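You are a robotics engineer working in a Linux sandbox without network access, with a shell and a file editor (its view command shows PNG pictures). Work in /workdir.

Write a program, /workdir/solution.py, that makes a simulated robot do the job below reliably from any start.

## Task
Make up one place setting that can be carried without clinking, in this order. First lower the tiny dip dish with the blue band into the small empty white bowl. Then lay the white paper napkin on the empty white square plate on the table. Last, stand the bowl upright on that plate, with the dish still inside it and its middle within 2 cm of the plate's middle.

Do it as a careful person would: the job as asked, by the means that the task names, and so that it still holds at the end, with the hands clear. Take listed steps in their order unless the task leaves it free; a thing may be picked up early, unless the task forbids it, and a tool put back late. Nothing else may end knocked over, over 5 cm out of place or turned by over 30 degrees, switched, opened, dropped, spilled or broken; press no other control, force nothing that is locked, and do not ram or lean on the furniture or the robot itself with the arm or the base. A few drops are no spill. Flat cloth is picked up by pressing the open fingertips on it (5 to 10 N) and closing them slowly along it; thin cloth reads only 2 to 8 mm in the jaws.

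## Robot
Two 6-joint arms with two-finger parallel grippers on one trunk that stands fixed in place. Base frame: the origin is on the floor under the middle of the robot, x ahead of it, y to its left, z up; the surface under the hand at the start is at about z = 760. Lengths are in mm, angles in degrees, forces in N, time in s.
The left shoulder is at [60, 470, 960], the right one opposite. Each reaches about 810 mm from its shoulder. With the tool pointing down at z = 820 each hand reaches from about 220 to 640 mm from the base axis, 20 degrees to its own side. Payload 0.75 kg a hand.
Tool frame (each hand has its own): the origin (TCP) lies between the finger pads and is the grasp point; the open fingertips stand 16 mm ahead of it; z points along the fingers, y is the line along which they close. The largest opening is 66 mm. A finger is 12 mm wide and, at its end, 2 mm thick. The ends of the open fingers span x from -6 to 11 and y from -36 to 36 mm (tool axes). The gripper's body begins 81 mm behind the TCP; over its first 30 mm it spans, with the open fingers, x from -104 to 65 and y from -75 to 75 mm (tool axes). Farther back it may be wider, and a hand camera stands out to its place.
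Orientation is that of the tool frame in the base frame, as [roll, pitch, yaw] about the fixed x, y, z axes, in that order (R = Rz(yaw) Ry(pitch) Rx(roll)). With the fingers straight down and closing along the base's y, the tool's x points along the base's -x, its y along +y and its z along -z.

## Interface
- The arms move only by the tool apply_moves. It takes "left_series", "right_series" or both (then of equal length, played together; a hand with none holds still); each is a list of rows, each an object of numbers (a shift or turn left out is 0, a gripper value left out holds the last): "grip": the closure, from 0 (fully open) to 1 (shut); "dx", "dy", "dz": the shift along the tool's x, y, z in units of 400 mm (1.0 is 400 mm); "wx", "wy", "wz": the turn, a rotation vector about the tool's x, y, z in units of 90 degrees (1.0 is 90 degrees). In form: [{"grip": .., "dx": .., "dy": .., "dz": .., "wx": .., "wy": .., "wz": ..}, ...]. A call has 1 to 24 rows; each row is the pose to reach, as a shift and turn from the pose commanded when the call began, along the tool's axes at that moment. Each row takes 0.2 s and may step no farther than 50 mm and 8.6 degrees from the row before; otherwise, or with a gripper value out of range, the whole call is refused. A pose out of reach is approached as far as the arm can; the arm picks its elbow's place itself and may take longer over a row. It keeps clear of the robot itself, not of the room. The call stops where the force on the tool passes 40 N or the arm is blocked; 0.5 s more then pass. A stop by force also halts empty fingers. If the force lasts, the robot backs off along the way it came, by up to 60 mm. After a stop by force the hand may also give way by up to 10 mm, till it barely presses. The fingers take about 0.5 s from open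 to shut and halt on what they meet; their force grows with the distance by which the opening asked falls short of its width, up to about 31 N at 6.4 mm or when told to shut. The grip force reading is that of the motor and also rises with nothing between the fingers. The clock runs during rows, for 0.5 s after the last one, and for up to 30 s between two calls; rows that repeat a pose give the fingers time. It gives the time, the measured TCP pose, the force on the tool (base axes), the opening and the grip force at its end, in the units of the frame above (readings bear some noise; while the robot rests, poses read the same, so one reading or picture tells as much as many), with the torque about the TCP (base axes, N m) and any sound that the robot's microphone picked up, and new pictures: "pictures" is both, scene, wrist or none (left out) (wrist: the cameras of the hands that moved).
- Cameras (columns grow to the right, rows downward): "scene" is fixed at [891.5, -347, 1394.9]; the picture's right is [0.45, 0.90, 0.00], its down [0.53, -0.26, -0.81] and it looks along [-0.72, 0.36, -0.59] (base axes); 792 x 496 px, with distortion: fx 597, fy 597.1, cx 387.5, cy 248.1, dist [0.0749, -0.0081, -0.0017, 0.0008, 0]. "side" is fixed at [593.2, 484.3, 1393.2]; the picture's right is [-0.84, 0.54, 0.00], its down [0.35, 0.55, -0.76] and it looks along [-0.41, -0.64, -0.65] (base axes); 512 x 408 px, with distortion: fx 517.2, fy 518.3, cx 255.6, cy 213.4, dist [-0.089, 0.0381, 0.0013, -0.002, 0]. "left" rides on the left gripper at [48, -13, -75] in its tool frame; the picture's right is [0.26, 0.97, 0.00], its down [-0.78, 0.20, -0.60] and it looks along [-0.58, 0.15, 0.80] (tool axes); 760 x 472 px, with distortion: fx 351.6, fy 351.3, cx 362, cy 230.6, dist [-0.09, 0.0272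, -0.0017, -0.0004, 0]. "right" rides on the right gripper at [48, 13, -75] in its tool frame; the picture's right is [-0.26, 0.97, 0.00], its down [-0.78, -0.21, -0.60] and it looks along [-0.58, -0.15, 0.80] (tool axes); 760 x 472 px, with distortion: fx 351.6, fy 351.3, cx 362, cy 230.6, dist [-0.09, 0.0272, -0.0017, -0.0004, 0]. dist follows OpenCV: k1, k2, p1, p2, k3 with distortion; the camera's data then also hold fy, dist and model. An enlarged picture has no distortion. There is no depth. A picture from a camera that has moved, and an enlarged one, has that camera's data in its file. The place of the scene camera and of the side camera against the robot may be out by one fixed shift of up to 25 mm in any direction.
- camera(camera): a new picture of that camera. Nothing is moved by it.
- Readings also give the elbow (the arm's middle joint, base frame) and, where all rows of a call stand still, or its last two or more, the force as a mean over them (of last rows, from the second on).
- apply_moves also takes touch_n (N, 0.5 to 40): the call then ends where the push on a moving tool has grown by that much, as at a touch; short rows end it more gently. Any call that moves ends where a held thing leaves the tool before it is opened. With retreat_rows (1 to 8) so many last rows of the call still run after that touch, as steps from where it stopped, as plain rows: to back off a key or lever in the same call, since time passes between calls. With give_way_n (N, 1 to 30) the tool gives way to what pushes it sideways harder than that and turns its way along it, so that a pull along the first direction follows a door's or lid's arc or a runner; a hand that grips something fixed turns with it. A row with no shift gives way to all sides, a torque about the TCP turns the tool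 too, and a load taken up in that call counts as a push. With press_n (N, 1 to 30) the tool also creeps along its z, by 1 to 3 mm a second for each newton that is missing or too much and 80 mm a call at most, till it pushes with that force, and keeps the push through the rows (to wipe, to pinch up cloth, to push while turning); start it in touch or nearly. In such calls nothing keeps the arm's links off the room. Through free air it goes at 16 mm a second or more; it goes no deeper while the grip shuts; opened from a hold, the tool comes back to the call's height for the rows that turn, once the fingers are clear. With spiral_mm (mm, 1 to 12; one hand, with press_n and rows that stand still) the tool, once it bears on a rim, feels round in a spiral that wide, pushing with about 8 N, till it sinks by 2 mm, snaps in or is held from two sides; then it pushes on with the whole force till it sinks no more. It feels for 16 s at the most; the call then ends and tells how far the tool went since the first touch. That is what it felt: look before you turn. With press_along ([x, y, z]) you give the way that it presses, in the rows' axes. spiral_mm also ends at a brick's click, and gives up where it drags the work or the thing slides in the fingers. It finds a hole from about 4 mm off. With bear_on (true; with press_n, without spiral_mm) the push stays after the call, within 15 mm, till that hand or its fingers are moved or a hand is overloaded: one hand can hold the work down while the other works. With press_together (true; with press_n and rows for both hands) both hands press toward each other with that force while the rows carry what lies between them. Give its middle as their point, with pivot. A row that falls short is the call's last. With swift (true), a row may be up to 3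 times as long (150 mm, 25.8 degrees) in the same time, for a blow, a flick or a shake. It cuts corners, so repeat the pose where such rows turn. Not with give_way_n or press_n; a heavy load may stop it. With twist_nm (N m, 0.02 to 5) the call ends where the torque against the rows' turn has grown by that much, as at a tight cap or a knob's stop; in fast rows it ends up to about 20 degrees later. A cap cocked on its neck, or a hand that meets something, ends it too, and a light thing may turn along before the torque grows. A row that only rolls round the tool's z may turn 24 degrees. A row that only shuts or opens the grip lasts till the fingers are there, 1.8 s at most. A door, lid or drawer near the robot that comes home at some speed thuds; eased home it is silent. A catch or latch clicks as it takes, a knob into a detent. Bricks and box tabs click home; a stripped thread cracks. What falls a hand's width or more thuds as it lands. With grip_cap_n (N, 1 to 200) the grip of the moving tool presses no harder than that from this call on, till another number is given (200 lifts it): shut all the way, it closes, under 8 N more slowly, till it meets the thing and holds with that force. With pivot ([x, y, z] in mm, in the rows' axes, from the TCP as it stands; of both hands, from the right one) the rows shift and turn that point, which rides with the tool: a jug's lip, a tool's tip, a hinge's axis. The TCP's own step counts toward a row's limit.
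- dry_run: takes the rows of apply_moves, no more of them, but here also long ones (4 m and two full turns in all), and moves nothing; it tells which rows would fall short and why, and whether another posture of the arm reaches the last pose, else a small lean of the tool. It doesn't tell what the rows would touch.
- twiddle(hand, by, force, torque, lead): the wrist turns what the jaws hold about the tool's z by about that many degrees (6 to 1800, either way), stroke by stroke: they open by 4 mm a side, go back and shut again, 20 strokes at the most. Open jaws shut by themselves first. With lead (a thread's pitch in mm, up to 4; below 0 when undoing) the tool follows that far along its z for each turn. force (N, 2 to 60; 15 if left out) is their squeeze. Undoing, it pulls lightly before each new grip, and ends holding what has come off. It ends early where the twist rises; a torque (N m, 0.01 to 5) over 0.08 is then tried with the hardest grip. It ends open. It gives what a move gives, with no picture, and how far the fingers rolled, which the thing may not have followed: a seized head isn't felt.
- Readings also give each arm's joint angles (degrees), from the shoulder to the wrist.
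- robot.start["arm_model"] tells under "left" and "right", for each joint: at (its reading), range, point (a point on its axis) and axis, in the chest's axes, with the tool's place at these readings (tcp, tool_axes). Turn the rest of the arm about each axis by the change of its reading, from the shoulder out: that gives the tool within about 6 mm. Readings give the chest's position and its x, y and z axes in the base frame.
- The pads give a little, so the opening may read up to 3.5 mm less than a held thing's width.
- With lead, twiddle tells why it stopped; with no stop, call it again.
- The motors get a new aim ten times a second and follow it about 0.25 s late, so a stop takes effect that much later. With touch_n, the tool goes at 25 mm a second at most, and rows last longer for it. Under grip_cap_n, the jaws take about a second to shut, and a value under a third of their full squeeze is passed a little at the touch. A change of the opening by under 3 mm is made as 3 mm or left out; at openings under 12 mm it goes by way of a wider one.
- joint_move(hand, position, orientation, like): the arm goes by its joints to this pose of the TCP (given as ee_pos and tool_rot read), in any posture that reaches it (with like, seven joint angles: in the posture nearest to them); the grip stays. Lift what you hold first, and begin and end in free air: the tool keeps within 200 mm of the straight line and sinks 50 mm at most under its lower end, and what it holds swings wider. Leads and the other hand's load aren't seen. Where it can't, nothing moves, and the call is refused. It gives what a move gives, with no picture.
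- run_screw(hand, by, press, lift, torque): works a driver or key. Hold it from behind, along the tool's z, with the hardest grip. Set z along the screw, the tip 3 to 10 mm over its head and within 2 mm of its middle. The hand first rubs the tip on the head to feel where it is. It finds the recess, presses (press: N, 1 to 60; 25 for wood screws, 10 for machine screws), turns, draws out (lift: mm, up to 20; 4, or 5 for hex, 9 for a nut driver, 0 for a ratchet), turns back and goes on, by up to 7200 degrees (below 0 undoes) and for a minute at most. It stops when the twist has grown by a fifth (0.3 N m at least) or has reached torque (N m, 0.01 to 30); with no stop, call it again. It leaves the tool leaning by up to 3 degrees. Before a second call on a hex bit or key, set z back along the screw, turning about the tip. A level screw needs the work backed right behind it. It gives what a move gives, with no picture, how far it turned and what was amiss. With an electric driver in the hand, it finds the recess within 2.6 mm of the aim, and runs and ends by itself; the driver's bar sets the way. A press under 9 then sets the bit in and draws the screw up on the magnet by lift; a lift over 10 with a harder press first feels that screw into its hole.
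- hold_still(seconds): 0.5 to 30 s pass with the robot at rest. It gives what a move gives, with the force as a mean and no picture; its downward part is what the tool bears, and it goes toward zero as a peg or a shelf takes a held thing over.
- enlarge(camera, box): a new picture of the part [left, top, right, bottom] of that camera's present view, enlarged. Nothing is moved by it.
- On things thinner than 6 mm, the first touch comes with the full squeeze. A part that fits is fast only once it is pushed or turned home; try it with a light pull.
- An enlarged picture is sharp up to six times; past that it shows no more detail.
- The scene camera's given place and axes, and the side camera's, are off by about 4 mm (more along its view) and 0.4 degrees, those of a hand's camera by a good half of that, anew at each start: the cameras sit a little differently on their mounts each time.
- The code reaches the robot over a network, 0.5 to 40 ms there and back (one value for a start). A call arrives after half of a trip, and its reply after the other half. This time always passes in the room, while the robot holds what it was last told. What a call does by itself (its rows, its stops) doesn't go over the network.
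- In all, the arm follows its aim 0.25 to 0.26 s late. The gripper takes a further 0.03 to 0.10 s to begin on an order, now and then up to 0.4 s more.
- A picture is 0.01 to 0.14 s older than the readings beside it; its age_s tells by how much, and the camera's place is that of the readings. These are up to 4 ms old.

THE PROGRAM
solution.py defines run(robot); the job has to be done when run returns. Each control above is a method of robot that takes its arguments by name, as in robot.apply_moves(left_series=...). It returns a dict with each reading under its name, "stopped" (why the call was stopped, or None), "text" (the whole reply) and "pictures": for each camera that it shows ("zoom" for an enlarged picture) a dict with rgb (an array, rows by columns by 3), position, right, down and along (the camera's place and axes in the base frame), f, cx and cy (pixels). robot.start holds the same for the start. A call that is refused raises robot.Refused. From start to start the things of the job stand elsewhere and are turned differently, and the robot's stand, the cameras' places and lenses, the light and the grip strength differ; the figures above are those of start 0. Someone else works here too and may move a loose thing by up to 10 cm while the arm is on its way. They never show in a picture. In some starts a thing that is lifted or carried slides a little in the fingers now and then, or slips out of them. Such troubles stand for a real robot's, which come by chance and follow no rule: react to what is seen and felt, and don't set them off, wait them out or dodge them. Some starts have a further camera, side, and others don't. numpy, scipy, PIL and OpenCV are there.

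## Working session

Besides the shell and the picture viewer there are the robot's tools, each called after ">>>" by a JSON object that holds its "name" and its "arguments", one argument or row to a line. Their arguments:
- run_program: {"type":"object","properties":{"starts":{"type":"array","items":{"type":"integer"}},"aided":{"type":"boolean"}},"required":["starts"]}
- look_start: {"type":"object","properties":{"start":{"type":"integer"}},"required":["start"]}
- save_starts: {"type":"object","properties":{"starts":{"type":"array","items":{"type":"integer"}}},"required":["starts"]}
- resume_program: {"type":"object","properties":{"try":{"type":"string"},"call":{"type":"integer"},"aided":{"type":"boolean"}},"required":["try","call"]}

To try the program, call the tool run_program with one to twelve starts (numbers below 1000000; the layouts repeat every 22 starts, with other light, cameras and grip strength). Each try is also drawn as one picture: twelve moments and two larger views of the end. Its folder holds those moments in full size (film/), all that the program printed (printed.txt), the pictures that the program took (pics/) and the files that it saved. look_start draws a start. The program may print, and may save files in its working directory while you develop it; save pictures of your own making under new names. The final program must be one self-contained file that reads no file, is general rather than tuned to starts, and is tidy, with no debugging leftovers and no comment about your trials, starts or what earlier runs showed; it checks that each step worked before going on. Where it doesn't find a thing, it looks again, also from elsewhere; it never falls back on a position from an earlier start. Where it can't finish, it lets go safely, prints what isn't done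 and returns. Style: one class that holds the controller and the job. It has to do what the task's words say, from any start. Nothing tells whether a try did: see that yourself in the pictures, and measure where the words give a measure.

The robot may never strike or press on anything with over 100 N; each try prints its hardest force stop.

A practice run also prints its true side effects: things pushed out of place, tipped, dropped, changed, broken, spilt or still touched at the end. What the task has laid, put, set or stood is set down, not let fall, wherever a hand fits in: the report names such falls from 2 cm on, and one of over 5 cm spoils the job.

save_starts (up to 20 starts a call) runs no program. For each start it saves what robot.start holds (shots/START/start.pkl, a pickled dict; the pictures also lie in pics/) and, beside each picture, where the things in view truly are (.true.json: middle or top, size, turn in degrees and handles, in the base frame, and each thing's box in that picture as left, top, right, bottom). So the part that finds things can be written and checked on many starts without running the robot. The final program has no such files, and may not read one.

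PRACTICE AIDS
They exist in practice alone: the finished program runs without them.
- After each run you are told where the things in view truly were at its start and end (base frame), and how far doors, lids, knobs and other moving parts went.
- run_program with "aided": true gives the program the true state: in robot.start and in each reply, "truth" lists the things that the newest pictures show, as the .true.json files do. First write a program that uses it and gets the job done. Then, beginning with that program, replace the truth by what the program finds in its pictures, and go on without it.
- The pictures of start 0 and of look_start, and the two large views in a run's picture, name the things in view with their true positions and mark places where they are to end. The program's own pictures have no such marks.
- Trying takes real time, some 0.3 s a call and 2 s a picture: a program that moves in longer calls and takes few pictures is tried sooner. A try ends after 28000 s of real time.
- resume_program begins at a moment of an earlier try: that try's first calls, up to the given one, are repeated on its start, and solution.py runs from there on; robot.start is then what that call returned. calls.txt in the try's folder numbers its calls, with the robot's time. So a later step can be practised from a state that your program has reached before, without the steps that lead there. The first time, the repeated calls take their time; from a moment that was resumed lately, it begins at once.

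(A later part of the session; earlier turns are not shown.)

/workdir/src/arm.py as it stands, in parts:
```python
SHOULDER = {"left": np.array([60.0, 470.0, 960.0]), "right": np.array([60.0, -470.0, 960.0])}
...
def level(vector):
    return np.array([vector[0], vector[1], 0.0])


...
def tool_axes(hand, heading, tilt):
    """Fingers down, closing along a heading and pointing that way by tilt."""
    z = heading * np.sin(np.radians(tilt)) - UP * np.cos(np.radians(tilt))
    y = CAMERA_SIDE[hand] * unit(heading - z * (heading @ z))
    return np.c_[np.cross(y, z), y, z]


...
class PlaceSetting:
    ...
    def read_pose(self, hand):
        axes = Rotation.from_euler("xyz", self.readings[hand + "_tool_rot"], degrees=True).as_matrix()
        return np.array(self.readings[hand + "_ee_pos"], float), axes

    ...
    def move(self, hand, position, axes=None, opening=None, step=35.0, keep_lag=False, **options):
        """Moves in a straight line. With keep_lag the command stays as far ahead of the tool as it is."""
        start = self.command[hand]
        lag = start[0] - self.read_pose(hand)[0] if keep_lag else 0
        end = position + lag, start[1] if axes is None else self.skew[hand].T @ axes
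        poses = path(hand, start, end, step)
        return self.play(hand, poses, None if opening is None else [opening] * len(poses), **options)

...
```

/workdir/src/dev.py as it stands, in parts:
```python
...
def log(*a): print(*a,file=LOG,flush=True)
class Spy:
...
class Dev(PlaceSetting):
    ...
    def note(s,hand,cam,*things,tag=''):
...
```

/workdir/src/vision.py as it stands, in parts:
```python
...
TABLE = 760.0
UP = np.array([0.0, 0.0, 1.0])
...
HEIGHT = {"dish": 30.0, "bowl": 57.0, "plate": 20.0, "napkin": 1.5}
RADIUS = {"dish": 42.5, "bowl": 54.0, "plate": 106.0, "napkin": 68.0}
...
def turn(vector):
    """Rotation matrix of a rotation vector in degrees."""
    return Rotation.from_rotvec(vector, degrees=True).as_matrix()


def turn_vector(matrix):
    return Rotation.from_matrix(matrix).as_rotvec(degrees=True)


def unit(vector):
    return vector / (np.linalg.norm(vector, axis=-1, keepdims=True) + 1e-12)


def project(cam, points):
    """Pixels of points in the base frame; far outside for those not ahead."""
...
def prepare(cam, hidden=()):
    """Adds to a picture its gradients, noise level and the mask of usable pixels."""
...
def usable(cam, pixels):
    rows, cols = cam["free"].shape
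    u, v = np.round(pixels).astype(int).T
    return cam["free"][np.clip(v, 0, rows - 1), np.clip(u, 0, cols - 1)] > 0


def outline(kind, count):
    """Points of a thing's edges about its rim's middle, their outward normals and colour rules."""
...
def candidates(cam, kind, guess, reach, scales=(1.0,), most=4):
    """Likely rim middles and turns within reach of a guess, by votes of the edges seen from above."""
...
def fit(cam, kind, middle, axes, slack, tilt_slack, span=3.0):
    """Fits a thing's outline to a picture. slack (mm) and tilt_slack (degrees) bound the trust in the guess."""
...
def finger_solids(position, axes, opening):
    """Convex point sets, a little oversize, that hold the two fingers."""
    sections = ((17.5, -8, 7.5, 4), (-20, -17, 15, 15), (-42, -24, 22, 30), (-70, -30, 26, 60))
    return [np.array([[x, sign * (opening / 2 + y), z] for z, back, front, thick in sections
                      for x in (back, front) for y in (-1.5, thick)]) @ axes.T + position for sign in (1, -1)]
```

View /workdir/view/a.png

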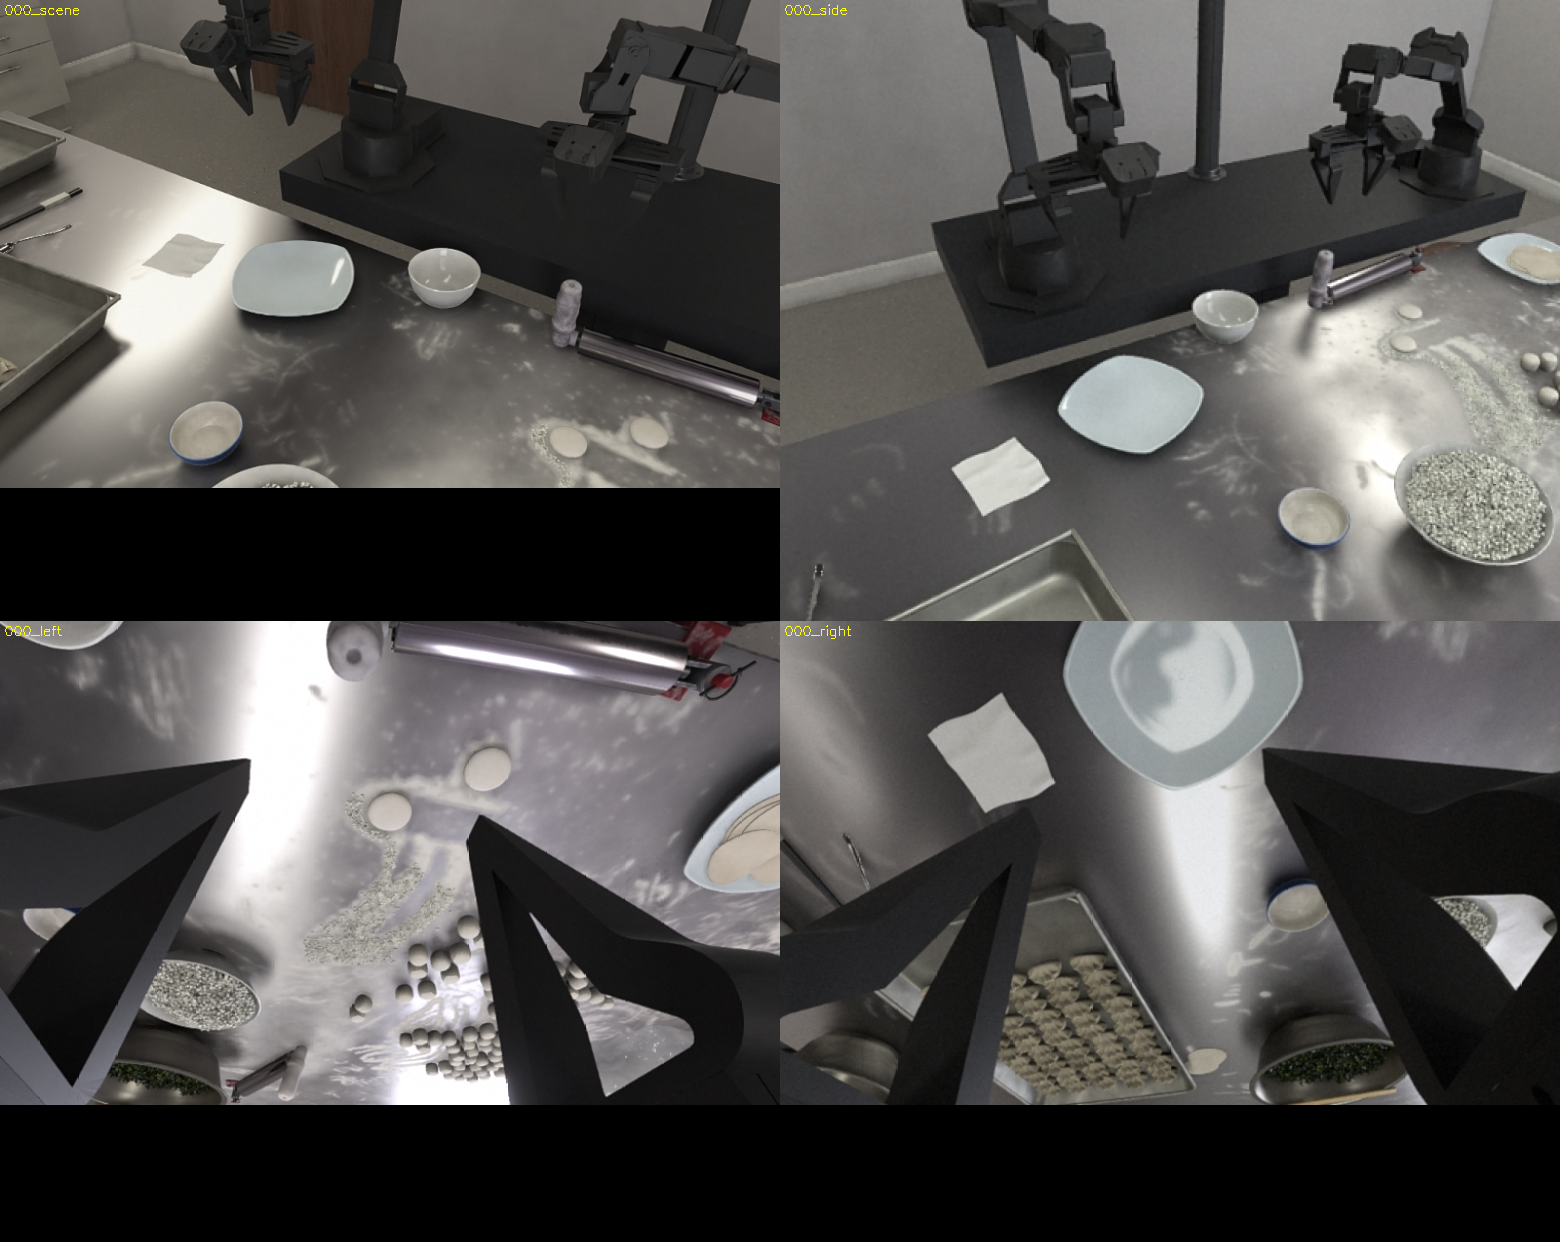

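```bash
cd /workdir; cat > /tmp/body.py <<'E'

def jacobian(model, joints):
    frame, shift, lines = np.eye(3), np.zeros(3), []
    for axis, point, change in zip(np.array(model["axis"]), np.array(model["point"]), joints - model["at"]):
        lines.append((frame @ axis, frame @ point + shift))
        spin = turn(axis * change)
        frame, shift = frame @ spin, shift + frame @ (point - spin @ point)
    tcp = frame @ model["tcp"] + shift
    return np.array([np.r_[np.radians(np.cross(axis, tcp - point)), axis] for axis, point in lines]).T

def run(robot):
    s=Dev(Spy(robot)); rng=np.random.default_rng(1); rec=[]
    s.move('left',np.array([280,450,1020.]),tool_axes('left',np.array([1.,0,0]),0))
    h='right'; M=robot.start['arm_model'][h]
    for c in ([380,-350,880],[420,-100,880],[600,-200,880]):
        c=np.array(c,float); u=unit(level(c-SHOULDER[h])); A=tool_axes(h,u,10); v=np.cross(UP,u)
        s.move(h,c+UP*60,A)
        for d,step in ((UP*30,35),(UP*0,10),(-UP*4,10),(-UP*20,4),(-UP*10,10),(UP*0,10),(UP*20,10),(UP*60,35),(UP*60+u*30,10),(UP*60-u*30,10),(UP*60-u*30+v*30,10),(UP*60-u*30-v*30,35),(UP*20-u*30-v*30,10),(UP*20-v*30,10),(UP*0,10),(UP*0,10)):
            q0=np.array(s.readings[h+'_joint angles']); s.move(h,c+d,A,step=step); q=np.array(s.readings[h+'_joint angles'])
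            p,B=s.read_pose(h); e=np.r_[s.command[h][0]-p,turn_vector(s.command[h][1]@B.T)]
            lq=np.linalg.pinv(jacobian(M,q))@e; k=[0,1,3,4,5,6]
            rec.append((q,q-q0,lq,e,s.readings[h+'_wrist_force']))
            log('dq',np.array2string((q-q0)[k],formatter={'all':lambda x:'%5.1f'%x}),'lag',np.array2string(lq[k],formatter={'all':lambda x:'%5.2f'%x}),'e u,v,z',np.array([e[:3]@u,e[:3]@v,e[2]]),'st',step)
        log(q)
    pickle.dump(rec,open('rec.pkl','wb'))
E
cat src/vision.py src/arm.py src/dev.py /tmp/body.py > solution.py
```

```text
(no output)
```

>>> {"name": "run_program", "arguments": {
  "starts": [0,2]
}}

```text
start 0: the program ran to its end; ended at 60 s after 52 calls; force stops 0; side effects: none; picture: runs/010_start0/film.png
truly, at the start (base frame, mm): dip dish middle [514.0, 39.0, 775.0], turned -154.0 degrees; small bowl middle [364.0, 113.0, 788.0], turned -164.0 degrees; paper napkin middle [390.0, -340.0, 761.0], its own corners [[329.0, -305.0, 760.0], [349.0, -397.0, 760.0], [445.0, -379.0, 760.0], [427.0, -286.0, 761.0]], 100% lying open; plate at the table edge middle [335.0, -156.0, 770.0], turned 84.0 degrees; wrapper roller handle middle [259.0, 270.0, 817.0], turned to -0.0 degrees (shut 0.0, open 30.0); dough disc middle [412.0, 328.0, 765.0]; wrapper roller middle [241.0, 394.0, 780.0], turned to 0.0 degrees (shut 0.0, open 360.0); dough disc middle [347.0, 405.0, 765.0]
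truly, at the end (base frame, mm): dip dish middle [514.0, 39.0, 775.0], turned -154.0 degrees; small bowl middle [364.0, 113.0, 788.0], turned -164.0 degrees; paper napkin middle [390.0, -340.0, 761.0], its own corners [[329.0, -305.0, 760.0], [349.0, -397.0, 760.0], [445.0, -379.0, 760.0], [427.0, -286.0, 761.0]], 100% lying open; plate at the table edge middle [335.0, -156.0, 770.0], turned 84.0 degrees; wrapper roller middle [241.0, 394.0, 780.0], turned to 0.0 degrees (shut 0.0, open 360.0); wrapper roller swivel middle [226.0, 529.0, 781.0], turned to 0.0 degrees (shut 0.0, open 360.0); dough disc middle [347.0, 405.0, 765.0]; wrapper roller handle middle [259.0, 270.0, 817.0], turned to -0.0 degrees (shut 0.0, open 30.0); dough disc middle [412.0, 328.0, 765.0]; dough piece middle [552.0, 471.0, 772.0]; dough piece middle [566.0, 497.0, 773.0]; finished dumpling wrapper middle [331.0, 738.0, 769.0], its own corners [[302.0, 768.0, 769.0], [303.0, 710.0, 769.0], [361.0, 708.0, 770.0], [360.0, 767.0, 769.0]], 100% lying open; flour bowl middle [727.0, 133.0, 790.0], turned -90.0 degrees; finished dumpling wrapper middle [336.0, 744.0, 770.0], its own corners [[308.0, 773.0, 770.0], [308.0, 717.0, 770.0], [365.0, 715.0, 770.0], [364.0, 772.0, 771.0]], 100% lying open; finished dumpling wrapper middle [373.0, 745.0, 774.0], its own corners [[346.0, 773.0, 776.0], [345.0, 718.0, 773.0], [404.0, 722.0, 776.0], [401.0, 773.0, 775.0]], 100% lying open; large dumpling tray middle [866.0, -460.0, 784.0], turned -84.0 degrees
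truly, parts that move: wrapper roller handle turns from 0 (shut) to 30 (open) degrees: -0 at the start, -0 to -0 on the way, -0 at the end; wrapper roller turns from 0 (shut) to 360 (open) degrees: 0 at the start, 0 to 0 on the way, 0 at the end; wrapper roller swivel turns from 0 (shut) to 360 (open) degrees: 0 at the start, 0 to 0 on the way, 0 at the end

start 2: the program ran to its end; ended at 60 s after 52 calls; force stops 0; side effects: none; picture: runs/010_start2/film.png
truly, at the start (base frame, mm): dip dish middle [556.0, 144.0, 775.0], turned -7.0 degrees; small bowl middle [355.0, 161.0, 788.0], turned 150.0 degrees; paper napkin middle [440.0, -240.0, 761.0], its own corners [[379.0, -205.0, 760.0], [399.0, -297.0, 760.0], [495.0, -279.0, 760.0], [477.0, -186.0, 761.0]], 100% lying open; plate at the table edge middle [398.0, -68.0, 770.0], turned -171.0 degrees; wrapper roller handle middle [308.0, 370.0, 817.0], turned to -0.0 degrees (shut 0.0, open 30.0); dough disc middle [462.0, 428.0, 765.0]; wrapper roller middle [291.0, 494.0, 780.0], turned to 0.0 degrees (shut 0.0, open 360.0); dough disc middle [397.0, 505.0, 765.0]
truly, at the end (base frame, mm): dip dish middle [556.0, 144.0, 775.0], turned -7.0 degrees; small bowl middle [355.0, 161.0, 788.0], turned 150.0 degrees; paper napkin middle [440.0, -240.0, 761.0], its own corners [[379.0, -205.0, 760.0], [399.0, -297.0, 760.0], [495.0, -279.0, 760.0], [477.0, -186.0, 761.0]], 100% lying open; plate at the table edge middle [398.0, -68.0, 770.0], turned -171.0 degrees; dumpling middle [755.0, -234.0, 774.0]; wrapper roller handle middle [308.0, 370.0, 817.0], turned to -0.0 degrees (shut 0.0, open 30.0); dumpling middle [793.0, -227.0, 773.0]; wrapper roller middle [291.0, 494.0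, 780.0], turned to 0.0 degrees (shut 0.0, open 360.0); dumpling middle [832.0, -232.0, 773.0]; dough disc middle [397.0, 505.0, 765.0]; wrapper roller swivel middle [276.0, 629.0, 781.0], turned to 0.0 degrees (shut 0.0, open 360.0); teaspoon middle [550.0, -480.0, 767.0], turned -10.0 degrees; dumpling middle [869.0, -220.0, 775.0]; dough disc middle [462.0, 428.0, 765.0]; dumpling middle [872.0, -291.0, 774.0]; dumpling middle [907.0, -215.0, 775.0]
truly, parts that move: wrapper roller handle turns from 0 (shut) to 30 (open) degrees: -0 at the start, -0 to -0 on the way, -0 at the end; wrapper roller turns from 0 (shut) to 360 (open) degrees: 0 at the start, 0 to 0 on the way, 0 at the end; wrapper roller swivel turns from 0 (shut) to 360 (open) degrees: 0 at the start, 0 to 0 on the way, 0 at the end
```

```bash
cd /workdir; cat runs/010_start0/log.txt; echo; sed -n 18,34p runs/010_start2/log.txt
```

```text
dq [ -0.1   1.0   3.3   0.1  -5.8  -0.3] lag [ 0.13  0.62  0.40 -0.92 -0.32  0.53] e u,v,z [-1.8 -1.7 -5.6] st 35
dq [ -0.1   3.3   2.7   0.2  -6.2  -0.3] lag [ 0.20  0.72  0.36 -1.04 -0.40  0.76] e u,v,z [-2.  -1.3 -5.9] st 10
dq [  0.0   0.6   0.2   0.0  -0.7   0.0] lag [ 0.20  0.62  0.47 -1.05 -0.41  0.78] e u,v,z [-2.6 -1.3 -5.8] st 10
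dq [ -0.1   2.0   1.3   0.1  -3.2   0.1] lag [ 0.18  0.77  0.40 -1.06 -0.48  0.61] e u,v,z [-2.4 -1.2 -6.2] st 4
dq [  0.1   0.0   0.0   0.0   1.2  -0.1] lag [ 0.25 -0.63 -0.27 -1.25  0.30  0.92] e u,v,z [ 1.8 -1.3  4.8] st 10
dq [  0.0  -0.8  -0.7   0.0   2.1   0.0] lag [ 0.20 -1.05 -0.41 -1.18  0.24  0.80] e u,v,z [ 3.5 -1.6  7.9] st 10
dq [  0.0  -2.5  -1.5   0.0   4.0  -0.1] lag [ 0.19 -0.91 -0.61 -1.28  0.30  0.99] e u,v,z [ 3.9 -2.1  8.1] st 10
dq [  0.0  -3.8  -4.4  -0.1   8.1   0.0] lag [ 0.19 -1.05 -0.49 -1.05  0.42  0.93] e u,v,z [ 1.9 -1.9  8.5] st 35
dq [ -0.2   3.8  -6.2   0.0   1.0   0.1] lag [ 0.38  0.49 -0.50 -1.05  0.29  0.87] e u,v,z [ 1.6 -0.6 -0.7] st 10
dq [  0.0  -9.3  11.3  -0.1  -0.9   0.1] lag [ 0.36 -0.94  0.38 -1.02 -0.15  0.77] e u,v,z [-1.3 -0.9  3.2] st 10
dq [  6.0  -0.1   0.0  -1.3  -0.1   6.6] lag [ 0.61 -0.62  0.00 -1.04 -0.00  1.03] e u,v,z [0.2 0.4 3.4] st 10
dq [-11.5  -0.4   0.4   2.5   0.0 -12.9] lag [-0.33 -0.15 -0.42 -0.74  0.10  0.04] e u,v,z [ 1.7 -4.1  2.9] st 35
dq [ -0.7   3.3   4.0   0.4  -8.4  -1.0] lag [ 0.38  0.71  0.05 -1.10 -0.16  0.83] e u,v,z [-0.6 -0.6 -4.1] st 10
dq [  0.4   5.2  -5.3   0.1   0.4   0.4] lag [ 0.54  0.74 -0.82 -1.27  0.36  1.21] e u,v,z [ 3.  -0.3 -0.6] st 10
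dq [  5.6   2.2   1.0  -1.3  -3.6   6.3] lag [ 0.60  0.61  0.35 -1.30 -0.28  1.33] e u,v,z [-2.2  0.5 -5.2] st 10
dq [  0.0   0.0   0.0   0.0   0.0   0.0] lag [ 0.57  0.58  0.28 -1.29 -0.19  1.29] e u,v,z [-2.   0.3 -4.8] st 10
[ 20.    1.1   0.  125.3   1.3  43.  -91.3]
dq [  0.0   1.9   1.7   0.0  -4.0   0.0] lag [ 0.33  0.83 -0.04 -0.23 -0.09  0.11] e u,v,z [-0.1  2.3 -7.2] st 35
dq [  0.0   2.1   2.4   0.0  -4.5   0.0] lag [ 0.30  0.83  0.13 -0.21 -0.16 -0.01] e u,v,z [-1.2  2.1 -8.1] st 10
dq [  0.0   0.1   0.6   0.0  -0.7   0.0] lag [ 0.28  0.96 -0.16 -0.23 -0.00  0.08] e u,v,z [-0.4  1.8 -7.8] st 10
dq [  0.0   1.5   0.8   0.0  -2.3   0.0] lag [ 0.29  0.82  0.04 -0.24 -0.06  0.10] e u,v,z [-1.3  1.9 -7.6] st 4
dq [  0.1   0.0   0.0   0.0   0.8   0.0] lag [ 0.18  0.01 -0.66 -0.24  0.65  0.10] e u,v,z [1.4 1.  3.1] st 10
dq [  0.0   0.0  -0.6   0.0   1.6   0.0] lag [ 0.19 -0.81 -0.67 -0.23  0.48  0.10] e u,v,z [ 3.3  1.  10.6] st 10
dq [  0.0  -0.7  -1.7   0.0   3.1   0.0] lag [ 0.15 -1.54 -0.57 -0.22  0.40  0.05] e u,v,z [ 3.7  0.7 16.6] st 10
dq [  0.1  -2.3  -4.0   0.1   6.3   0.0] lag [ 0.11 -1.45 -0.82 -0.33  0.67  0.12] e u,v,z [ 2.5 -0.  17.2] st 35
dq [ -0.1   4.1 -10.8   0.0   4.5  -0.1] lag [ 0.17  0.95 -1.00 -0.35  0.45  0.24] e u,v,z [ 2.4  0.4 -3.5] st 10
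dq [  0.1  -9.9  18.9  -0.1  -7.1   0.1] lag [ 0.10 -1.38  0.27 -0.33 -0.19  0.11] e u,v,z [ 0.1 -0.2 10.3] st 10
dq [  3.6  -0.1   0.1  -0.7  -0.1   3.7] lag [ 0.31 -1.15 -0.16 -0.25  0.02  0.40] e u,v,z [ 1.2  1.9 10.6] st 10
dq [ -7.2  -0.2   0.1   1.3   0.0  -7.6] lag [-0.07 -0.99 -0.16 -0.12 -0.06 -0.02] e u,v,z [ 1.4 -1.1  9.3] st 35
dq [ -0.2   0.9   3.3   0.2  -6.1  -0.4] lag [ 0.04  0.71  0.49 -0.18 -0.41  0.11] e u,v,z [-1.9 -0.1 -8.5] st 10
dq [  0.1   5.4  -7.8   0.0   2.7   0.1] lag [ 0.23  0.72 -0.79 -0.33  0.44  0.46] e u,v,z [ 1.8  0.9 -2.4] st 10
dq [  3.6   1.4   0.7  -0.7  -2.5   3.9] lag [ 0.21  0.54  0.48 -0.40 -0.33  0.37] e u,v,z [-2.1  0.7 -7.4] st 10
dq [  0.0   0.1   0.0   0.0   0.0   0.0] lag [ 0.20  0.55  0.44 -0.39 -0.29  0.36] e u,v,z [-2.   0.7 -7.2] st 10
[ 45.6  29.9   0.   81.    0.3  58.4 -90.4]
dq [  0.0   0.0   5.3   0.0  -5.4   0.0] lag [ 0.10  0.50 -0.55 -0.34  0.34  0.24] e u,v,z [ 0.3 -0.1 -2.3] st 35
dq [  0.0   0.7   4.0   0.1  -4.6   0.0] lag [ 0.12  0.18  0.60 -0.43 -0.59  0.19] e u,v,z [-0.5 -0.2 -5.1] st 10
dq [ -0.1   0.0   0.7   0.0  -0.8   0.0] lag [ 0.13  0.34  0.35 -0.44 -0.39  0.21] e u,v,z [-0.5 -0.1 -5.4] st 10
dq [  0.0   0.7   1.6   0.0  -2.3   0.1] lag [ 0.12  0.39  0.30 -0.44 -0.39  0.21] e u,v,z [-0.5 -0.2 -5.6] st 4
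dq [  0.0   0.1  -0.4   0.0   1.0  -0.1] lag [ 0.11 -0.18 -0.23 -0.44  0.01  0.21] e u,v,z [ 1.2 -0.3  3.2] st 10
dq [  0.1   0.0  -1.6   0.0   1.8   0.0] lag [ 0.10 -0.65  0.26 -0.43 -0.22  0.17] e u,v,z [ 0.7 -0.4  5.4] st 10
dq [  0.0   0.1  -2.7   0.0   3.2   0.0] lag [ 0.13 -1.15 -0.08 -0.54  0.02  0.30] e u,v,z [ 1.7 -0.5 12.5] st 10
dq [ -0.1   0.3  -8.8   0.0   8.3   0.0] lag [ 0.16 -0.66 -0.44 -0.44  0.10  0.26] e u,v,z [1.3 0.1 9.4] st 35
dq [  0.0   8.3 -18.2   0.1   8.8  -0.1] lag [ 0.18 64.34 -128.53 -0.44 64.28  0.95] e u,v,z [19.8  0.2 -1.6] st 10
dq [  0.0 -23.0  46.6  -0.1 -21.5   0.2] lag [ 0.11  2.81 -7.98 -0.42  3.27  0.14] e u,v,z [20.4 -0.4 16.5] st 10
dq [  3.1  -0.1   0.1  -0.4   0.0   2.9] lag [ 0.27  3.03 -8.30 -0.69  3.30  0.62] e u,v,z [21.4  1.4 16.2] st 10
dq [ -6.3  -0.2  -0.5   1.0   0.0  -6.3] lag [ 0.24  3.33 -7.95 -0.50  3.39  0.41] e u,v,z [19.2 -0.4 11.4] st 35
dq [ -0.2  -0.1   4.6   0.1  -6.1  -0.2] lag [ 0.37  4.64 -7.05 -0.63  2.66  0.49] e u,v,z [18.3  0.5 -6.3] st 10
dq [  0.1   7.5 -12.4   0.1   5.2  -0.1] lag [ 0.49  5.69 -10.44 -0.66  4.70  0.81] e u,v,z [20.5  1.7 -0.4] st 10
dq [  3.2   0.6   1.7  -0.5  -2.7   3.3] lag [ 0.30  5.41 -9.03 -0.73  3.91  0.61] e u,v,z [18.2  0.6 -5.5] st 10
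dq [  0.0   0.0   0.1  -0.1   0.0   0.0] lag [ 0.29  5.41 -9.10 -0.72  3.98  0.60] e u,v,z [18.3  0.6 -5.1] st 10
[ 26.3  44.8   0.   54.6   0.6  70.3 -90.6]

dq [  0.2   1.6   1.9   0.0  -4.1   0.0] lag [ 0.24  0.90  0.40 -0.32 -0.30  0.04] e u,v,z [ -1.5   1.2 -10.2] st 35
dq [  0.0   2.2   2.5   0.0  -4.7   0.0] lag [ 0.17  0.83  0.48 -0.32 -0.22 -0.01] e u,v,z [ -2.8   0.6 -10.1] st 10
dq [  0.0   0.2   0.4   0.0  -0.7   0.0] lag [ 0.20  0.92  0.38 -0.33 -0.20  0.04] e u,v,z [ -2.5   0.9 -10.3] st 10
dq [  0.0   1.4   1.0   0.0  -2.3   0.0] lag [ 0.17  0.77  0.52 -0.33 -0.29  0.02] e u,v,z [-3.1  0.6 -9.6] st 4
dq [  0.0   0.0   0.0   0.0   0.7   0.0] lag [ 0.16  0.02 -0.31 -0.33  0.58  0.01] e u,v,z [-0.3  0.5  1.1] st 10
dq [  0.0   0.0  -0.1   0.0   1.6   0.0] lag [ 0.17 -0.78 -0.78 -0.33  0.46  0.02] e u,v,z [ 4.   0.5 10.9] st 10
dq [  0.1  -0.6  -1.7   0.0   3.0   0.0] lag [ 0.13 -1.62 -0.71 -0.32  0.44 -0.03] e u,v,z [ 4.5  0.2 18.1] st 10
dq [  0.0  -2.2  -4.2   0.0   6.4   0.0] lag [ 0.13 -1.66 -0.70 -0.32  0.46  0.04] e u,v,z [ 2.9  0.2 18.5] st 35
dq [  0.0   3.8 -10.5   0.0   4.4   0.0] lag [ 0.11  1.15 -1.31 -0.30  0.66 -0.03] e u,v,z [ 2.8  0.1 -3.7] st 10
dq [  0.0  -9.8  18.7   0.0  -7.3   0.0] lag [ 0.16 -1.44  0.33 -0.32 -0.08  0.07] e u,v,z [-0.6  0.3 10.5] st 10
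dq [  3.7  -0.1   0.2  -0.8  -0.1   3.9] lag [ 0.18 -1.15 -0.16 -0.21  0.12  0.16] e u,v,z [ 0.9  0.9 10.6] st 10
dq [ -7.3   0.0  -0.1   1.4   0.0  -7.8] lag [-0.12 -1.13 -0.15 -0.11  0.17 -0.17] e u,v,z [ 0.7 -1.4 10.3] st 35
dq [ -0.1   0.4   3.6   0.1  -6.2  -0.2] lag [-0.00  0.94  0.34 -0.18 -0.19 -0.03] e u,v,z [-2.  -0.4 -9.8] st 10
dq [  0.0   5.5  -7.8   0.0   2.9   0.0] lag [ 0.20  0.99 -0.99 -0.29  0.48  0.21] e u,v,z [ 2.5  0.7 -3.7] st 10
dq [  3.6   1.3   0.7  -0.6  -2.6   3.9] lag [ 0.20  0.91  0.30 -0.35 -0.11  0.14] e u,v,z [-2.3  0.8 -9.8] st 10
dq [  0.0   0.0   0.0   0.0   0.0   0.0] lag [ 0.20  0.89  0.24 -0.35 -0.03  0.13] e u,v,z [-2.3  0.7 -9.4] st 10
[ 45.6  29.5   0.   81.2   0.3  58.2 -90.2]
```

```bash
cd /workdir; cp src/arm.py src/arm_old.py; cat > src/arm.py <<'E'


SHOULDER = {"left": np.array([60.0, 470.0, 960.0]), "right": np.array([60.0, -470.0, 960.0])}
# The way along the tool's y in which its camera sees best.
CAMERA_SIDE = {"left": 1.0, "right": -1.0}
FULL_OPENING = 66.0
FINGERTIP = 16.0
WRIST_TO_TCP = 200.0
WRIST_REACH = 585.0
ROW_KEYS = ("dx", "dy", "dz", "wx", "wy", "wz")
# First guesses, in degrees, of how far each joint sags and how far friction holds it back.
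SAG = (0.1, -0.25, 0.0, -0.12, 0.0, 0.05, 0.0)
FRICTION = (0.2, 1.05, 0.0, 0.5, 0.1, 0.33, 0.2)


def level(vector):
    return np.array([vector[0], vector[1], 0.0])


def apart(a, b):
    return float(np.linalg.norm(level(a - b)))


def swing(start, end):
    """The smallest rotation that takes one unit vector to another."""
    axis = np.cross(start, end)
    return turn(unit(axis) * np.degrees(np.arctan2(np.linalg.norm(axis), start @ end)))


def twist(start, end):
    """Shift and turn from one pose to another, in base axes."""
    return np.r_[end[0] - start[0], turn_vector(end[1] @ start[1].T)]


def moved(pose, change):
    return pose[0] + change[:3], turn(change[3:]) @ pose[1]


def tool_axes(hand, heading, tilt):
    """Fingers down, closing along a heading and pointing that way by tilt."""
    z = heading * np.sin(np.radians(tilt)) - UP * np.cos(np.radians(tilt))
    y = CAMERA_SIDE[hand] * unit(heading - z * (heading @ z))
    return np.c_[np.cross(y, z), y, z]


def unrolled(hand, position, z):
    """Tool axes with the fingers along z and the wrist's last joint in the middle of its range."""
    x = -unit(level(position - SHOULDER[hand]))
    return swing(-UP, z) @ np.c_[x, np.cross(-UP, x), -UP]


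def path(hand, start, end, step):
    """Poses along a straight line; the wrist rolls the way that keeps it within its range."""
    first, last = (turn_vector(unrolled(hand, p, axes[:, 2]).T @ axes)[2] for p, axes in (start, end))
    change = twist(start, end)
    count = int(max(np.linalg.norm(change[:3]) / step,
                    max(np.linalg.norm(change[3:]), abs(last - first)) / min(7.5, 1 + step / 4))) + 1
    poses = []
    for share in np.arange(1, count + 1) / count:
        position = start[0] + change[:3] * share
        z = unit(start[1][:, 2] * (1 - share) + end[1][:, 2] * share)
        poses.append((position, unrolled(hand, position, z) @ turn(UP * (first + (last - first) * share))))
    return poses


def jacobian(model, joints):
    """The tool's shift and turn for a degree of each joint."""
    frame, shift, lines = np.eye(3), np.zeros(3), []
    for axis, point, change in zip(np.array(model["axis"]), np.array(model["point"]), joints - model["at"]):
        lines.append((frame @ axis, frame @ point + shift))
        spin = turn(axis * change)
        frame, shift = frame @ spin, shift + frame @ (point - spin @ point)
    tcp = frame @ model["tcp"] + shift
    return np.array([np.r_[np.radians(np.cross(axis, tcp - point)), axis] for axis, point in lines]).T


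def joint_change(matrix, change):
    return np.linalg.solve(matrix.T @ matrix + 1e-3 * np.eye(matrix.shape[1]), matrix.T @ change)


def within_reach(hand, position, axes):
    """The position, drawn towards the shoulder as far as the arm's length demands."""
    wrist = position - axes[:, 2] * WRIST_TO_TCP - SHOULDER[hand]
    excess = np.linalg.norm(wrist[:2]) - np.sqrt(max(WRIST_REACH ** 2 - wrist[2] ** 2, 0))
    return position - unit(level(wrist)) * max(excess, 0)


class PlaceSetting:
    def __init__(self, robot):
        self.robot = robot
        self.readings = robot.start
        self.command = {hand: self.read_pose(hand) for hand in SHOULDER}
        self.skew = {hand: np.eye(3) for hand in SHOULDER}
        self.sag = {hand: np.array(SAG) for hand in SHOULDER}
        self.friction = {hand: np.array(FRICTION) for hand in SHOULDER}

    def read_pose(self, hand):
        axes = Rotation.from_euler("xyz", self.readings[hand + "_tool_rot"], degrees=True).as_matrix()
        return np.array(self.readings[hand + "_ee_pos"], float), axes

    def pose(self, hand):
        position, axes = self.read_pose(hand)
        return position, self.skew[hand] @ axes

    def joints(self, hand):
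        return np.array(self.readings[hand + "_joint angles"], float)

    def opening(self, hand):
        return self.readings[hand + "_grip_width"]

    def play(self, hand, poses, openings=None, **options):
        """Plays commanded poses as rows, and returns why that was stopped, or None."""
        steps, last = [], self.command[hand]
        for index, pose in enumerate(poses):
            change = twist(last, pose)
            parts = int(max(np.linalg.norm(change[:3]) / 48, np.linalg.norm(change[3:]) / 8.4)) + 1
            steps += [(moved(last, change * (part + 1) / parts), index) for part in range(parts)]
            last = pose
        for first in range(0, len(steps), 24):
            origin, frame = self.command[hand]
            rows = []
            for (position, axes), index in steps[first:first + 24]:
                values = np.r_[frame.T @ (position - origin) / 400, turn_vector(frame.T @ axes) / 90]
                rows.append(dict(zip(ROW_KEYS, map(float, values))))
                if openings is not None:
                    rows[-1]["grip"] = float(np.clip(1 - openings[index] / FULL_OPENING, 0, 1))
            self.readings = self.robot.apply_moves(**{hand + "_series": rows}, **options)
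            if self.readings["stopped"]:
                self.command[hand] = self.read_pose(hand)
                return self.readings["stopped"]
            self.command[hand] = position, axes
        return None

    def follow(self, hand, poses, opening=None, learn=True, **options):
        """Takes the tool through poses; the command leads each joint by what holds that joint back."""
        model, joints, last = self.robot.start["arm_model"][hand], self.joints(hand), self.read_pose(hand)
        commands = []
        for pose in poses:
            matrix, change = jacobian(model, joints), twist(last, pose)
            turns = joint_change(matrix, change)
            way = np.clip(turns / (0.2 * np.abs(turns).max() + 1e-3), -1, 1)
            lead = matrix @ (self.sag[hand] + self.friction[hand] * way)
            commands += [moved(pose, lead)] if commands else [moved(last, lead), moved(pose, lead)]
            joints, last = joints + turns, pose
        before = self.joints(hand)
        stopped = self.play(hand, commands, None if opening is None else [opening] * len(commands), **options)
        if learn and not stopped:
            lag = joint_change(jacobian(model, self.joints(hand)), twist(self.read_pose(hand), self.command[hand]))
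            error = np.clip(lag - self.sag[hand] - self.friction[hand] * way, -0.6, 0.6)
            error *= (np.abs(way) > 0.7) & (np.abs(self.joints(hand) - before) > 0.4)
            self.sag[hand] += 0.35 * error
            self.friction[hand] = np.clip(self.friction[hand] + 0.25 * error * way, 0, 1.5)
        return stopped

    def move(self, hand, position, axes=None, opening=None, step=35.0, **options):
        start = self.read_pose(hand)
        end = position, start[1] if axes is None else self.skew[hand].T @ axes
        return self.follow(hand, path(hand, start, end, step), opening, **options)

    def relax(self, hand):
        """Takes the command back to where the tool is, so that it stays there whatever it lets go of."""
        self.play(hand, [self.read_pose(hand)])

    def grip(self, hand, *openings, **options):
        return self.play(hand, [self.command[hand]] * len(openings), openings, **options)

    def picture(self, name):
        cam = self.robot.camera(camera=name)["pictures"][name]
        if name not in SHOULDER:
            return prepare(cam)
        position, axes = self.read_pose(name)
        cam = dict(cam, position=position + self.skew[name] @ (cam["position"] - position),
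                   **{key: self.skew[name] @ cam[key] for key in ("right", "down", "along")})
        return prepare(cam, finger_solids(*self.pose(name), self.opening(name)))

    def sight(self, hand, kind, guess, reach, trust=4.0):
        cam = self.picture(hand)
        fits = [fit(cam, kind, middle, axes, 20, trust)
                for middle, axes in candidates(cam, kind, guess, reach, (0.88, 0.92, 0.96, 1, 1.04, 1.08, 1.12))]
        thing = max(fits, key=lambda f: f["score"])
        self.note(hand, cam, thing)
        fix = swing(thing["axes"][:, 2], UP)
        position = self.pose(hand)[0]
        self.skew[hand] = fix @ self.skew[hand]
        return position + fix @ (thing["middle"] - position)
E
cat > /tmp/body.py <<'E'

def run(robot):
    s=Dev(Spy(robot))
    s.move('left',np.array([280,450,1020.]),tool_axes('left',np.array([1.,0,0]),0))
    h='right'
    for c in ([380,-350,880],[420,-100,880],[580,-200,880]):
        c=np.array(c,float); u=unit(level(c-SHOULDER[h])); A=tool_axes(h,u,10); v=np.cross(UP,u)
        s.move(h,c+UP*60,A); out=[]
        for d,step in ((UP*30,35),(UP*0,10),(-UP*4,10),(-UP*20,4),(-UP*16,10),(-UP*10,10),(UP*20,10),(UP*60,35),(UP*60+u*20,10),(UP*60-u*30,10),(UP*60-u*30+v*30,10),(UP*60-u*30-v*30,35),(UP*20-u*30-v*30,10),(UP*20-v*30,10),(UP*0,10),(v*4,10),(v*4+u*4,10),(v*4+u*4-UP*15,5),(v*4+u*4-UP*10,5)):
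            s.move(h,c+d,A,step=step); p,B=s.read_pose(h); e=p-c-d
            out.append('%4.1f %4.1f %4.1f r%.1f'%(e@u,e@v,e[2],np.linalg.norm(turn_vector(B@A.T))))
        log(' | '.join(out)); log(s.sag[h]*10,s.friction[h]*10)
    s.move(h,c+u*70,A); log(s.readings['stopped'],s.readings['text'][:700])
E
cat src/vision.py src/arm.py src/dev.py /tmp/body.py > solution.py
```

```text
(no output)
```

>>> {"name": "run_program", "arguments": {
  "starts": [3]
}}

```text
start 3: the program ran to its end; ended at 85 s after 62 calls; force stops 0; side effects: none; picture: runs/011_start3/film.png
truly, at the start (base frame, mm): dip dish middle [558.0, -11.0, 775.0], turned -145.0 degrees; small bowl middle [281.0, 63.0, 788.0], turned 122.0 degrees; paper napkin middle [390.0, -340.0, 761.0], its own corners [[329.0, -305.0, 760.0], [349.0, -397.0, 760.0], [445.0, -379.0, 760.0], [427.0, -286.0, 761.0]], 100% lying open; plate at the table edge middle [358.0, -142.0, 770.0], turned -89.0 degrees; wrapper roller handle middle [258.0, 270.0, 817.0], turned to -0.0 degrees (shut 0.0, open 30.0); dough disc middle [412.0, 328.0, 765.0]; wrapper roller middle [241.0, 394.0, 780.0], turned to 0.0 degrees (shut 0.0, open 360.0); dough disc middle [347.0, 405.0, 765.0]
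truly, at the end (base frame, mm): dip dish middle [558.0, -11.0, 775.0], turned -145.0 degrees; small bowl middle [281.0, 63.0, 788.0], turned 122.0 degrees; paper napkin middle [390.0, -340.0, 761.0], its own corners [[329.0, -305.0, 760.0], [349.0, -397.0, 760.0], [445.0, -379.0, 760.0], [427.0, -286.0, 761.0]], 100% lying open; plate at the table edge middle [358.0, -142.0, 770.0], turned -89.0 degrees; dumpling middle [705.0, -334.0, 774.0]; dumpling middle [743.0, -327.0, 773.0]; wrapper roller middle [241.0, 394.0, 780.0], turned to 0.0 degrees (shut 0.0, open 360.0); dumpling middle [782.0, -332.0, 773.0]; wrapper roller swivel middle [226.0, 529.0, 781.0], turned to 0.0 degrees (shut 0.0, open 360.0); dough disc middle [347.0, 405.0, 765.0]; wrapper roller handle middle [258.0, 270.0, 817.0], turned to -0.0 degrees (shut 0.0, open 30.0); dumpling middle [819.0, -320.0, 775.0]; dumpling middle [714.0, -407.0, 773.0]; dumpling middle [749.0, -394.0, 773.0]; dumpling middle [857.0, -315.0, 775.0]; dumpling middle [786.0, -403.0, 773.0]
truly, parts that move: wrapper roller handle turns from 0 (shut) to 30 (open) degrees: -0 at the start, -0 to -0 on the way, -0 at the end; wrapper roller turns from 0 (shut) to 360 (open) degrees: 0 at the start, 0 to 0 on the way, 0 at the end; wrapper roller swivel turns from 0 (shut) to 360 (open) degrees: 0 at the start, 0 to 0 on the way, 0 at the end
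```

```bash
cd /workdir; cat runs/011_start3/log.txt
```

```text
-0.6  1.9  0.0 r0.8 |  0.4  2.2 -0.2 r0.5 |  0.2  3.3 -1.5 r0.7 | -0.3  1.6 -0.5 r0.6 |  1.3  2.4  2.8 r0.8 |  0.7  2.8  1.9 r0.8 |  0.4  3.1  0.8 r0.8 |  0.9  3.0 -0.7 r0.8 | -1.0  1.9 -1.0 r0.7 | -0.1  1.2  1.3 r0.7 | -1.4  0.9  1.3 r0.8 |  0.0  3.0  1.6 r0.6 |  1.0  2.3 -0.3 r0.9 |  1.9  2.0 -0.4 r0.7 |  0.9  2.4  1.4 r0.3 |  0.3  0.8  0.9 r0.2 | -1.4  0.3 -0.8 r0.3 |  0.5 -0.3  0.3 r0.2 |  0.8  0.2 -1.0 r0.2
[ 0.  -1.7  0.  -1.7 -4.   1.2  4.1] [1.7 7.5 0.  4.1 3.9 1.9 2.2]
 1.4 -0.9  1.0 r0.4 |  0.2 -1.1  0.6 r0.3 |  0.1 -0.9  0.5 r0.3 | -0.1 -1.2  0.8 r0.3 |  0.7 -0.3 -2.3 r0.4 | -0.2  0.5 -5.6 r0.7 |  0.4 -1.1 -5.7 r0.7 |  0.3 -1.1 -4.3 r0.7 | -1.1 -1.3  0.0 r0.4 | -0.4 -2.3  0.6 r0.5 |  0.8 -2.1  2.5 r0.9 |  0.9 -0.5  2.4 r0.6 | -0.8 -0.2  0.9 r0.3 | -0.0 -2.0 -0.1 r0.2 |  1.2 -0.9 -0.3 r0.3 |  0.4  1.3 -1.0 r0.2 | -0.5 -0.2 -0.2 r0.4 |  0.5 -1.4  0.5 r0.4 |  1.8  0.8 -0.6 r0.6
[-0.6 -4.4  0.  -1.4 -3.1 -1.4 -0.7] [ 1.2 10.   0.   4.8  3.6  0.7  1.2]
-0.7 -1.7 -0.5 r0.4 |  0.4 -1.1 -3.2 r0.2 |  0.4 -1.0 -0.4 r0.3 | -0.5  0.1 -1.7 r0.3 |  2.0 -0.3 -2.4 r0.2 | -2.0  0.9 -8.5 r1.2 |  1.2  0.5 -4.4 r0.5 |  0.4  0.7 -3.3 r0.4 | -0.3  0.7 -5.7 r1.1 | -0.8  0.9 -2.4 r0.5 | -0.6 -2.6 -1.6 r0.3 | -0.3  1.8  0.2 r0.6 |  0.9  0.6  3.9 r0.6 | -0.3  0.4 -1.9 r0.3 |  0.4  0.7 -0.2 r0.2 |  0.8  0.4 -1.8 r0.1 | -0.7  0.6 -2.8 r0.1 |  1.0  0.7  1.1 r0.2 |  1.8  0.7  1.1 r0.1
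[ 0.7 -7.4  0.   1.1 -4.6 -0.1  0.3] [ 1.  12.3  0.   1.8  1.8  1.1  1.2]
None t: 85.4
left_ee_pos: [276.2, 449.8, 1022.0]
left_tool_rot: [179.2, 1.3, 89.9]
left_wrist_force: [0.8, 1.6, 0.8]
left_wrist_torque: [0.03, -0.01, 0.0]
left_grip_width: 66.0
left_gripper_force: 0.1
left_joint angles: [4.3, -27.2, 0.0, 123.4, 1.2, 82.9, -86.0]
left_elbow: [-24.2, 476.2, 1253.9]
right_ee_pos: [612.4, -178.0, 856.6]
right_tool_rot: [-172.3, 0.1, -62.6]
right_wrist_force: [-1.7, -0.9, -1.4]
right_wrist_torque: [-0.11, 0.36, 0.03]
right_grip_width: 66.0
right_gripper_force: 0.0
right_joint angles: [27.8, 68.3, 0.0, 14.2, 0.0, 89.8, -89.6]
right_elbow: [325.9, -330.0, 1016.1]
right hand out of reach, approached as far as the arm can: row 3 (row 3: joint 2 at its end (1 is at the sho
```

```bash
cd /workdir; cat > /tmp/vis.py <<'E'
exec(open('/workdir/src/vision.py').read()); exec(open('/workdir/src/arm.py').read())
np.set_printoptions(precision=2,suppress=True,linewidth=200)
def body(kind,mid,axes,grow=4):
    a=np.linspace(0,2*np.pi,24,endpoint=False); o=np.c_[np.cos(a),np.sin(a),0*a]; r=RADIUS[kind]+grow
    return np.vstack([o*r+UP*2,o*r*.85-UP*HEIGHT[kind]*.6,o*r*.55-UP*HEIGHT[kind]])@axes.T+mid
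h='right'; u=np.array([1.,0,0])
for held,tgt,tilt,ups in (('dish','bowl',8,(55,75,100)),('bowl','plate',13,(80,100,130))):
  A=tool_axes(h,u,tilt)
  for up in ups:
    print(held,'rim above target rim',up)
    for du in (-60,-30,0,30,60):
        row=[]
        for dx in (0,30,60,90,120):
            c=np.array([0,0,TABLE+HEIGHT[tgt]]); mid=c+UP*up+u*du+level(A[:,0])*dx; p=mid-u*(RADIUS[held]-2)+UP*4
            cam=dict(position=p+A@[48,13,-75],right=A@[-.26,.97,0],down=A@[-.78,-.21,-.6],along=A@[-.58,-.15,.8],f=351.6,cx=362,cy=230,dist=np.array([-.09,.027,0,0,0]),rgb=np.zeros((472,760,3),np.uint8))
            cam=prepare(cam,finger_solids(p,A,3)+[body(held,mid,np.eye(3))])
            row.append(usable(cam,project(cam,outline(tgt,96)[0]+c)).mean())
        print('  du',du,np.array(row))
E
python3 /tmp/vis.py
```

```text
dish rim above target rim 55
  du -60 [0.28 0.   0.   0.   0.  ]
  du -30 [0.3 0.  0.  0.  0. ]
  du 0 [0.35 0.17 0.   0.   0.  ]
  du 30 [0.28 0.29 0.11 0.   0.  ]
  du 60 [0.29 0.4  0.23 0.   0.  ]
dish rim above target rim 75
  du -60 [0.25 0.   0.   0.   0.  ]
  du -30 [0.36 0.   0.   0.   0.  ]
  du 0 [0.34 0.24 0.05 0.   0.  ]
  du 30 [0.31 0.35 0.2  0.   0.  ]
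  du 60 [0.33 0.45 0.32 0.   0.  ]
dish rim above target rim 100
  du -60 [0.29 0.   0.   0.   0.  ]
  du -30 [0.43 0.21 0.   0.   0.  ]
  du 0 [0.36 0.33 0.15 0.   0.  ]
  du 30 [0.35 0.42 0.28 0.   0.  ]
  du 60 [0.43 0.53 0.4  0.16 0.  ]
bowl rim above target rim 80
  du -60 [0.15 0.1  0.   0.   0.  ]
  du -30 [0.14 0.14 0.12 0.04 0.  ]
  du 0 [0.12 0.14 0.21 0.11 0.  ]
  du 30 [0.11 0.15 0.26 0.18 0.08]
  du 60 [0.14 0.15 0.22 0.24 0.16]
bowl rim above target rim 100
  du -60 [0.16 0.16 0.04 0.   0.  ]
  du -30 [0.15 0.15 0.17 0.07 0.  ]
  du 0 [0.12 0.15 0.23 0.14 0.07]
  du 30 [0.14 0.16 0.3  0.21 0.15]
  du 60 [0.14 0.15 0.22 0.27 0.21]
bowl rim above target rim 130
  du -60 [0.16 0.17 0.15 0.04 0.  ]
  du -30 [0.16 0.17 0.23 0.14 0.06]
  du 0 [0.16 0.19 0.29 0.2  0.12]
  du 30 [0.16 0.18 0.28 0.26 0.19]
  du 60 [0.17 0.19 0.25 0.32 0.25]
```

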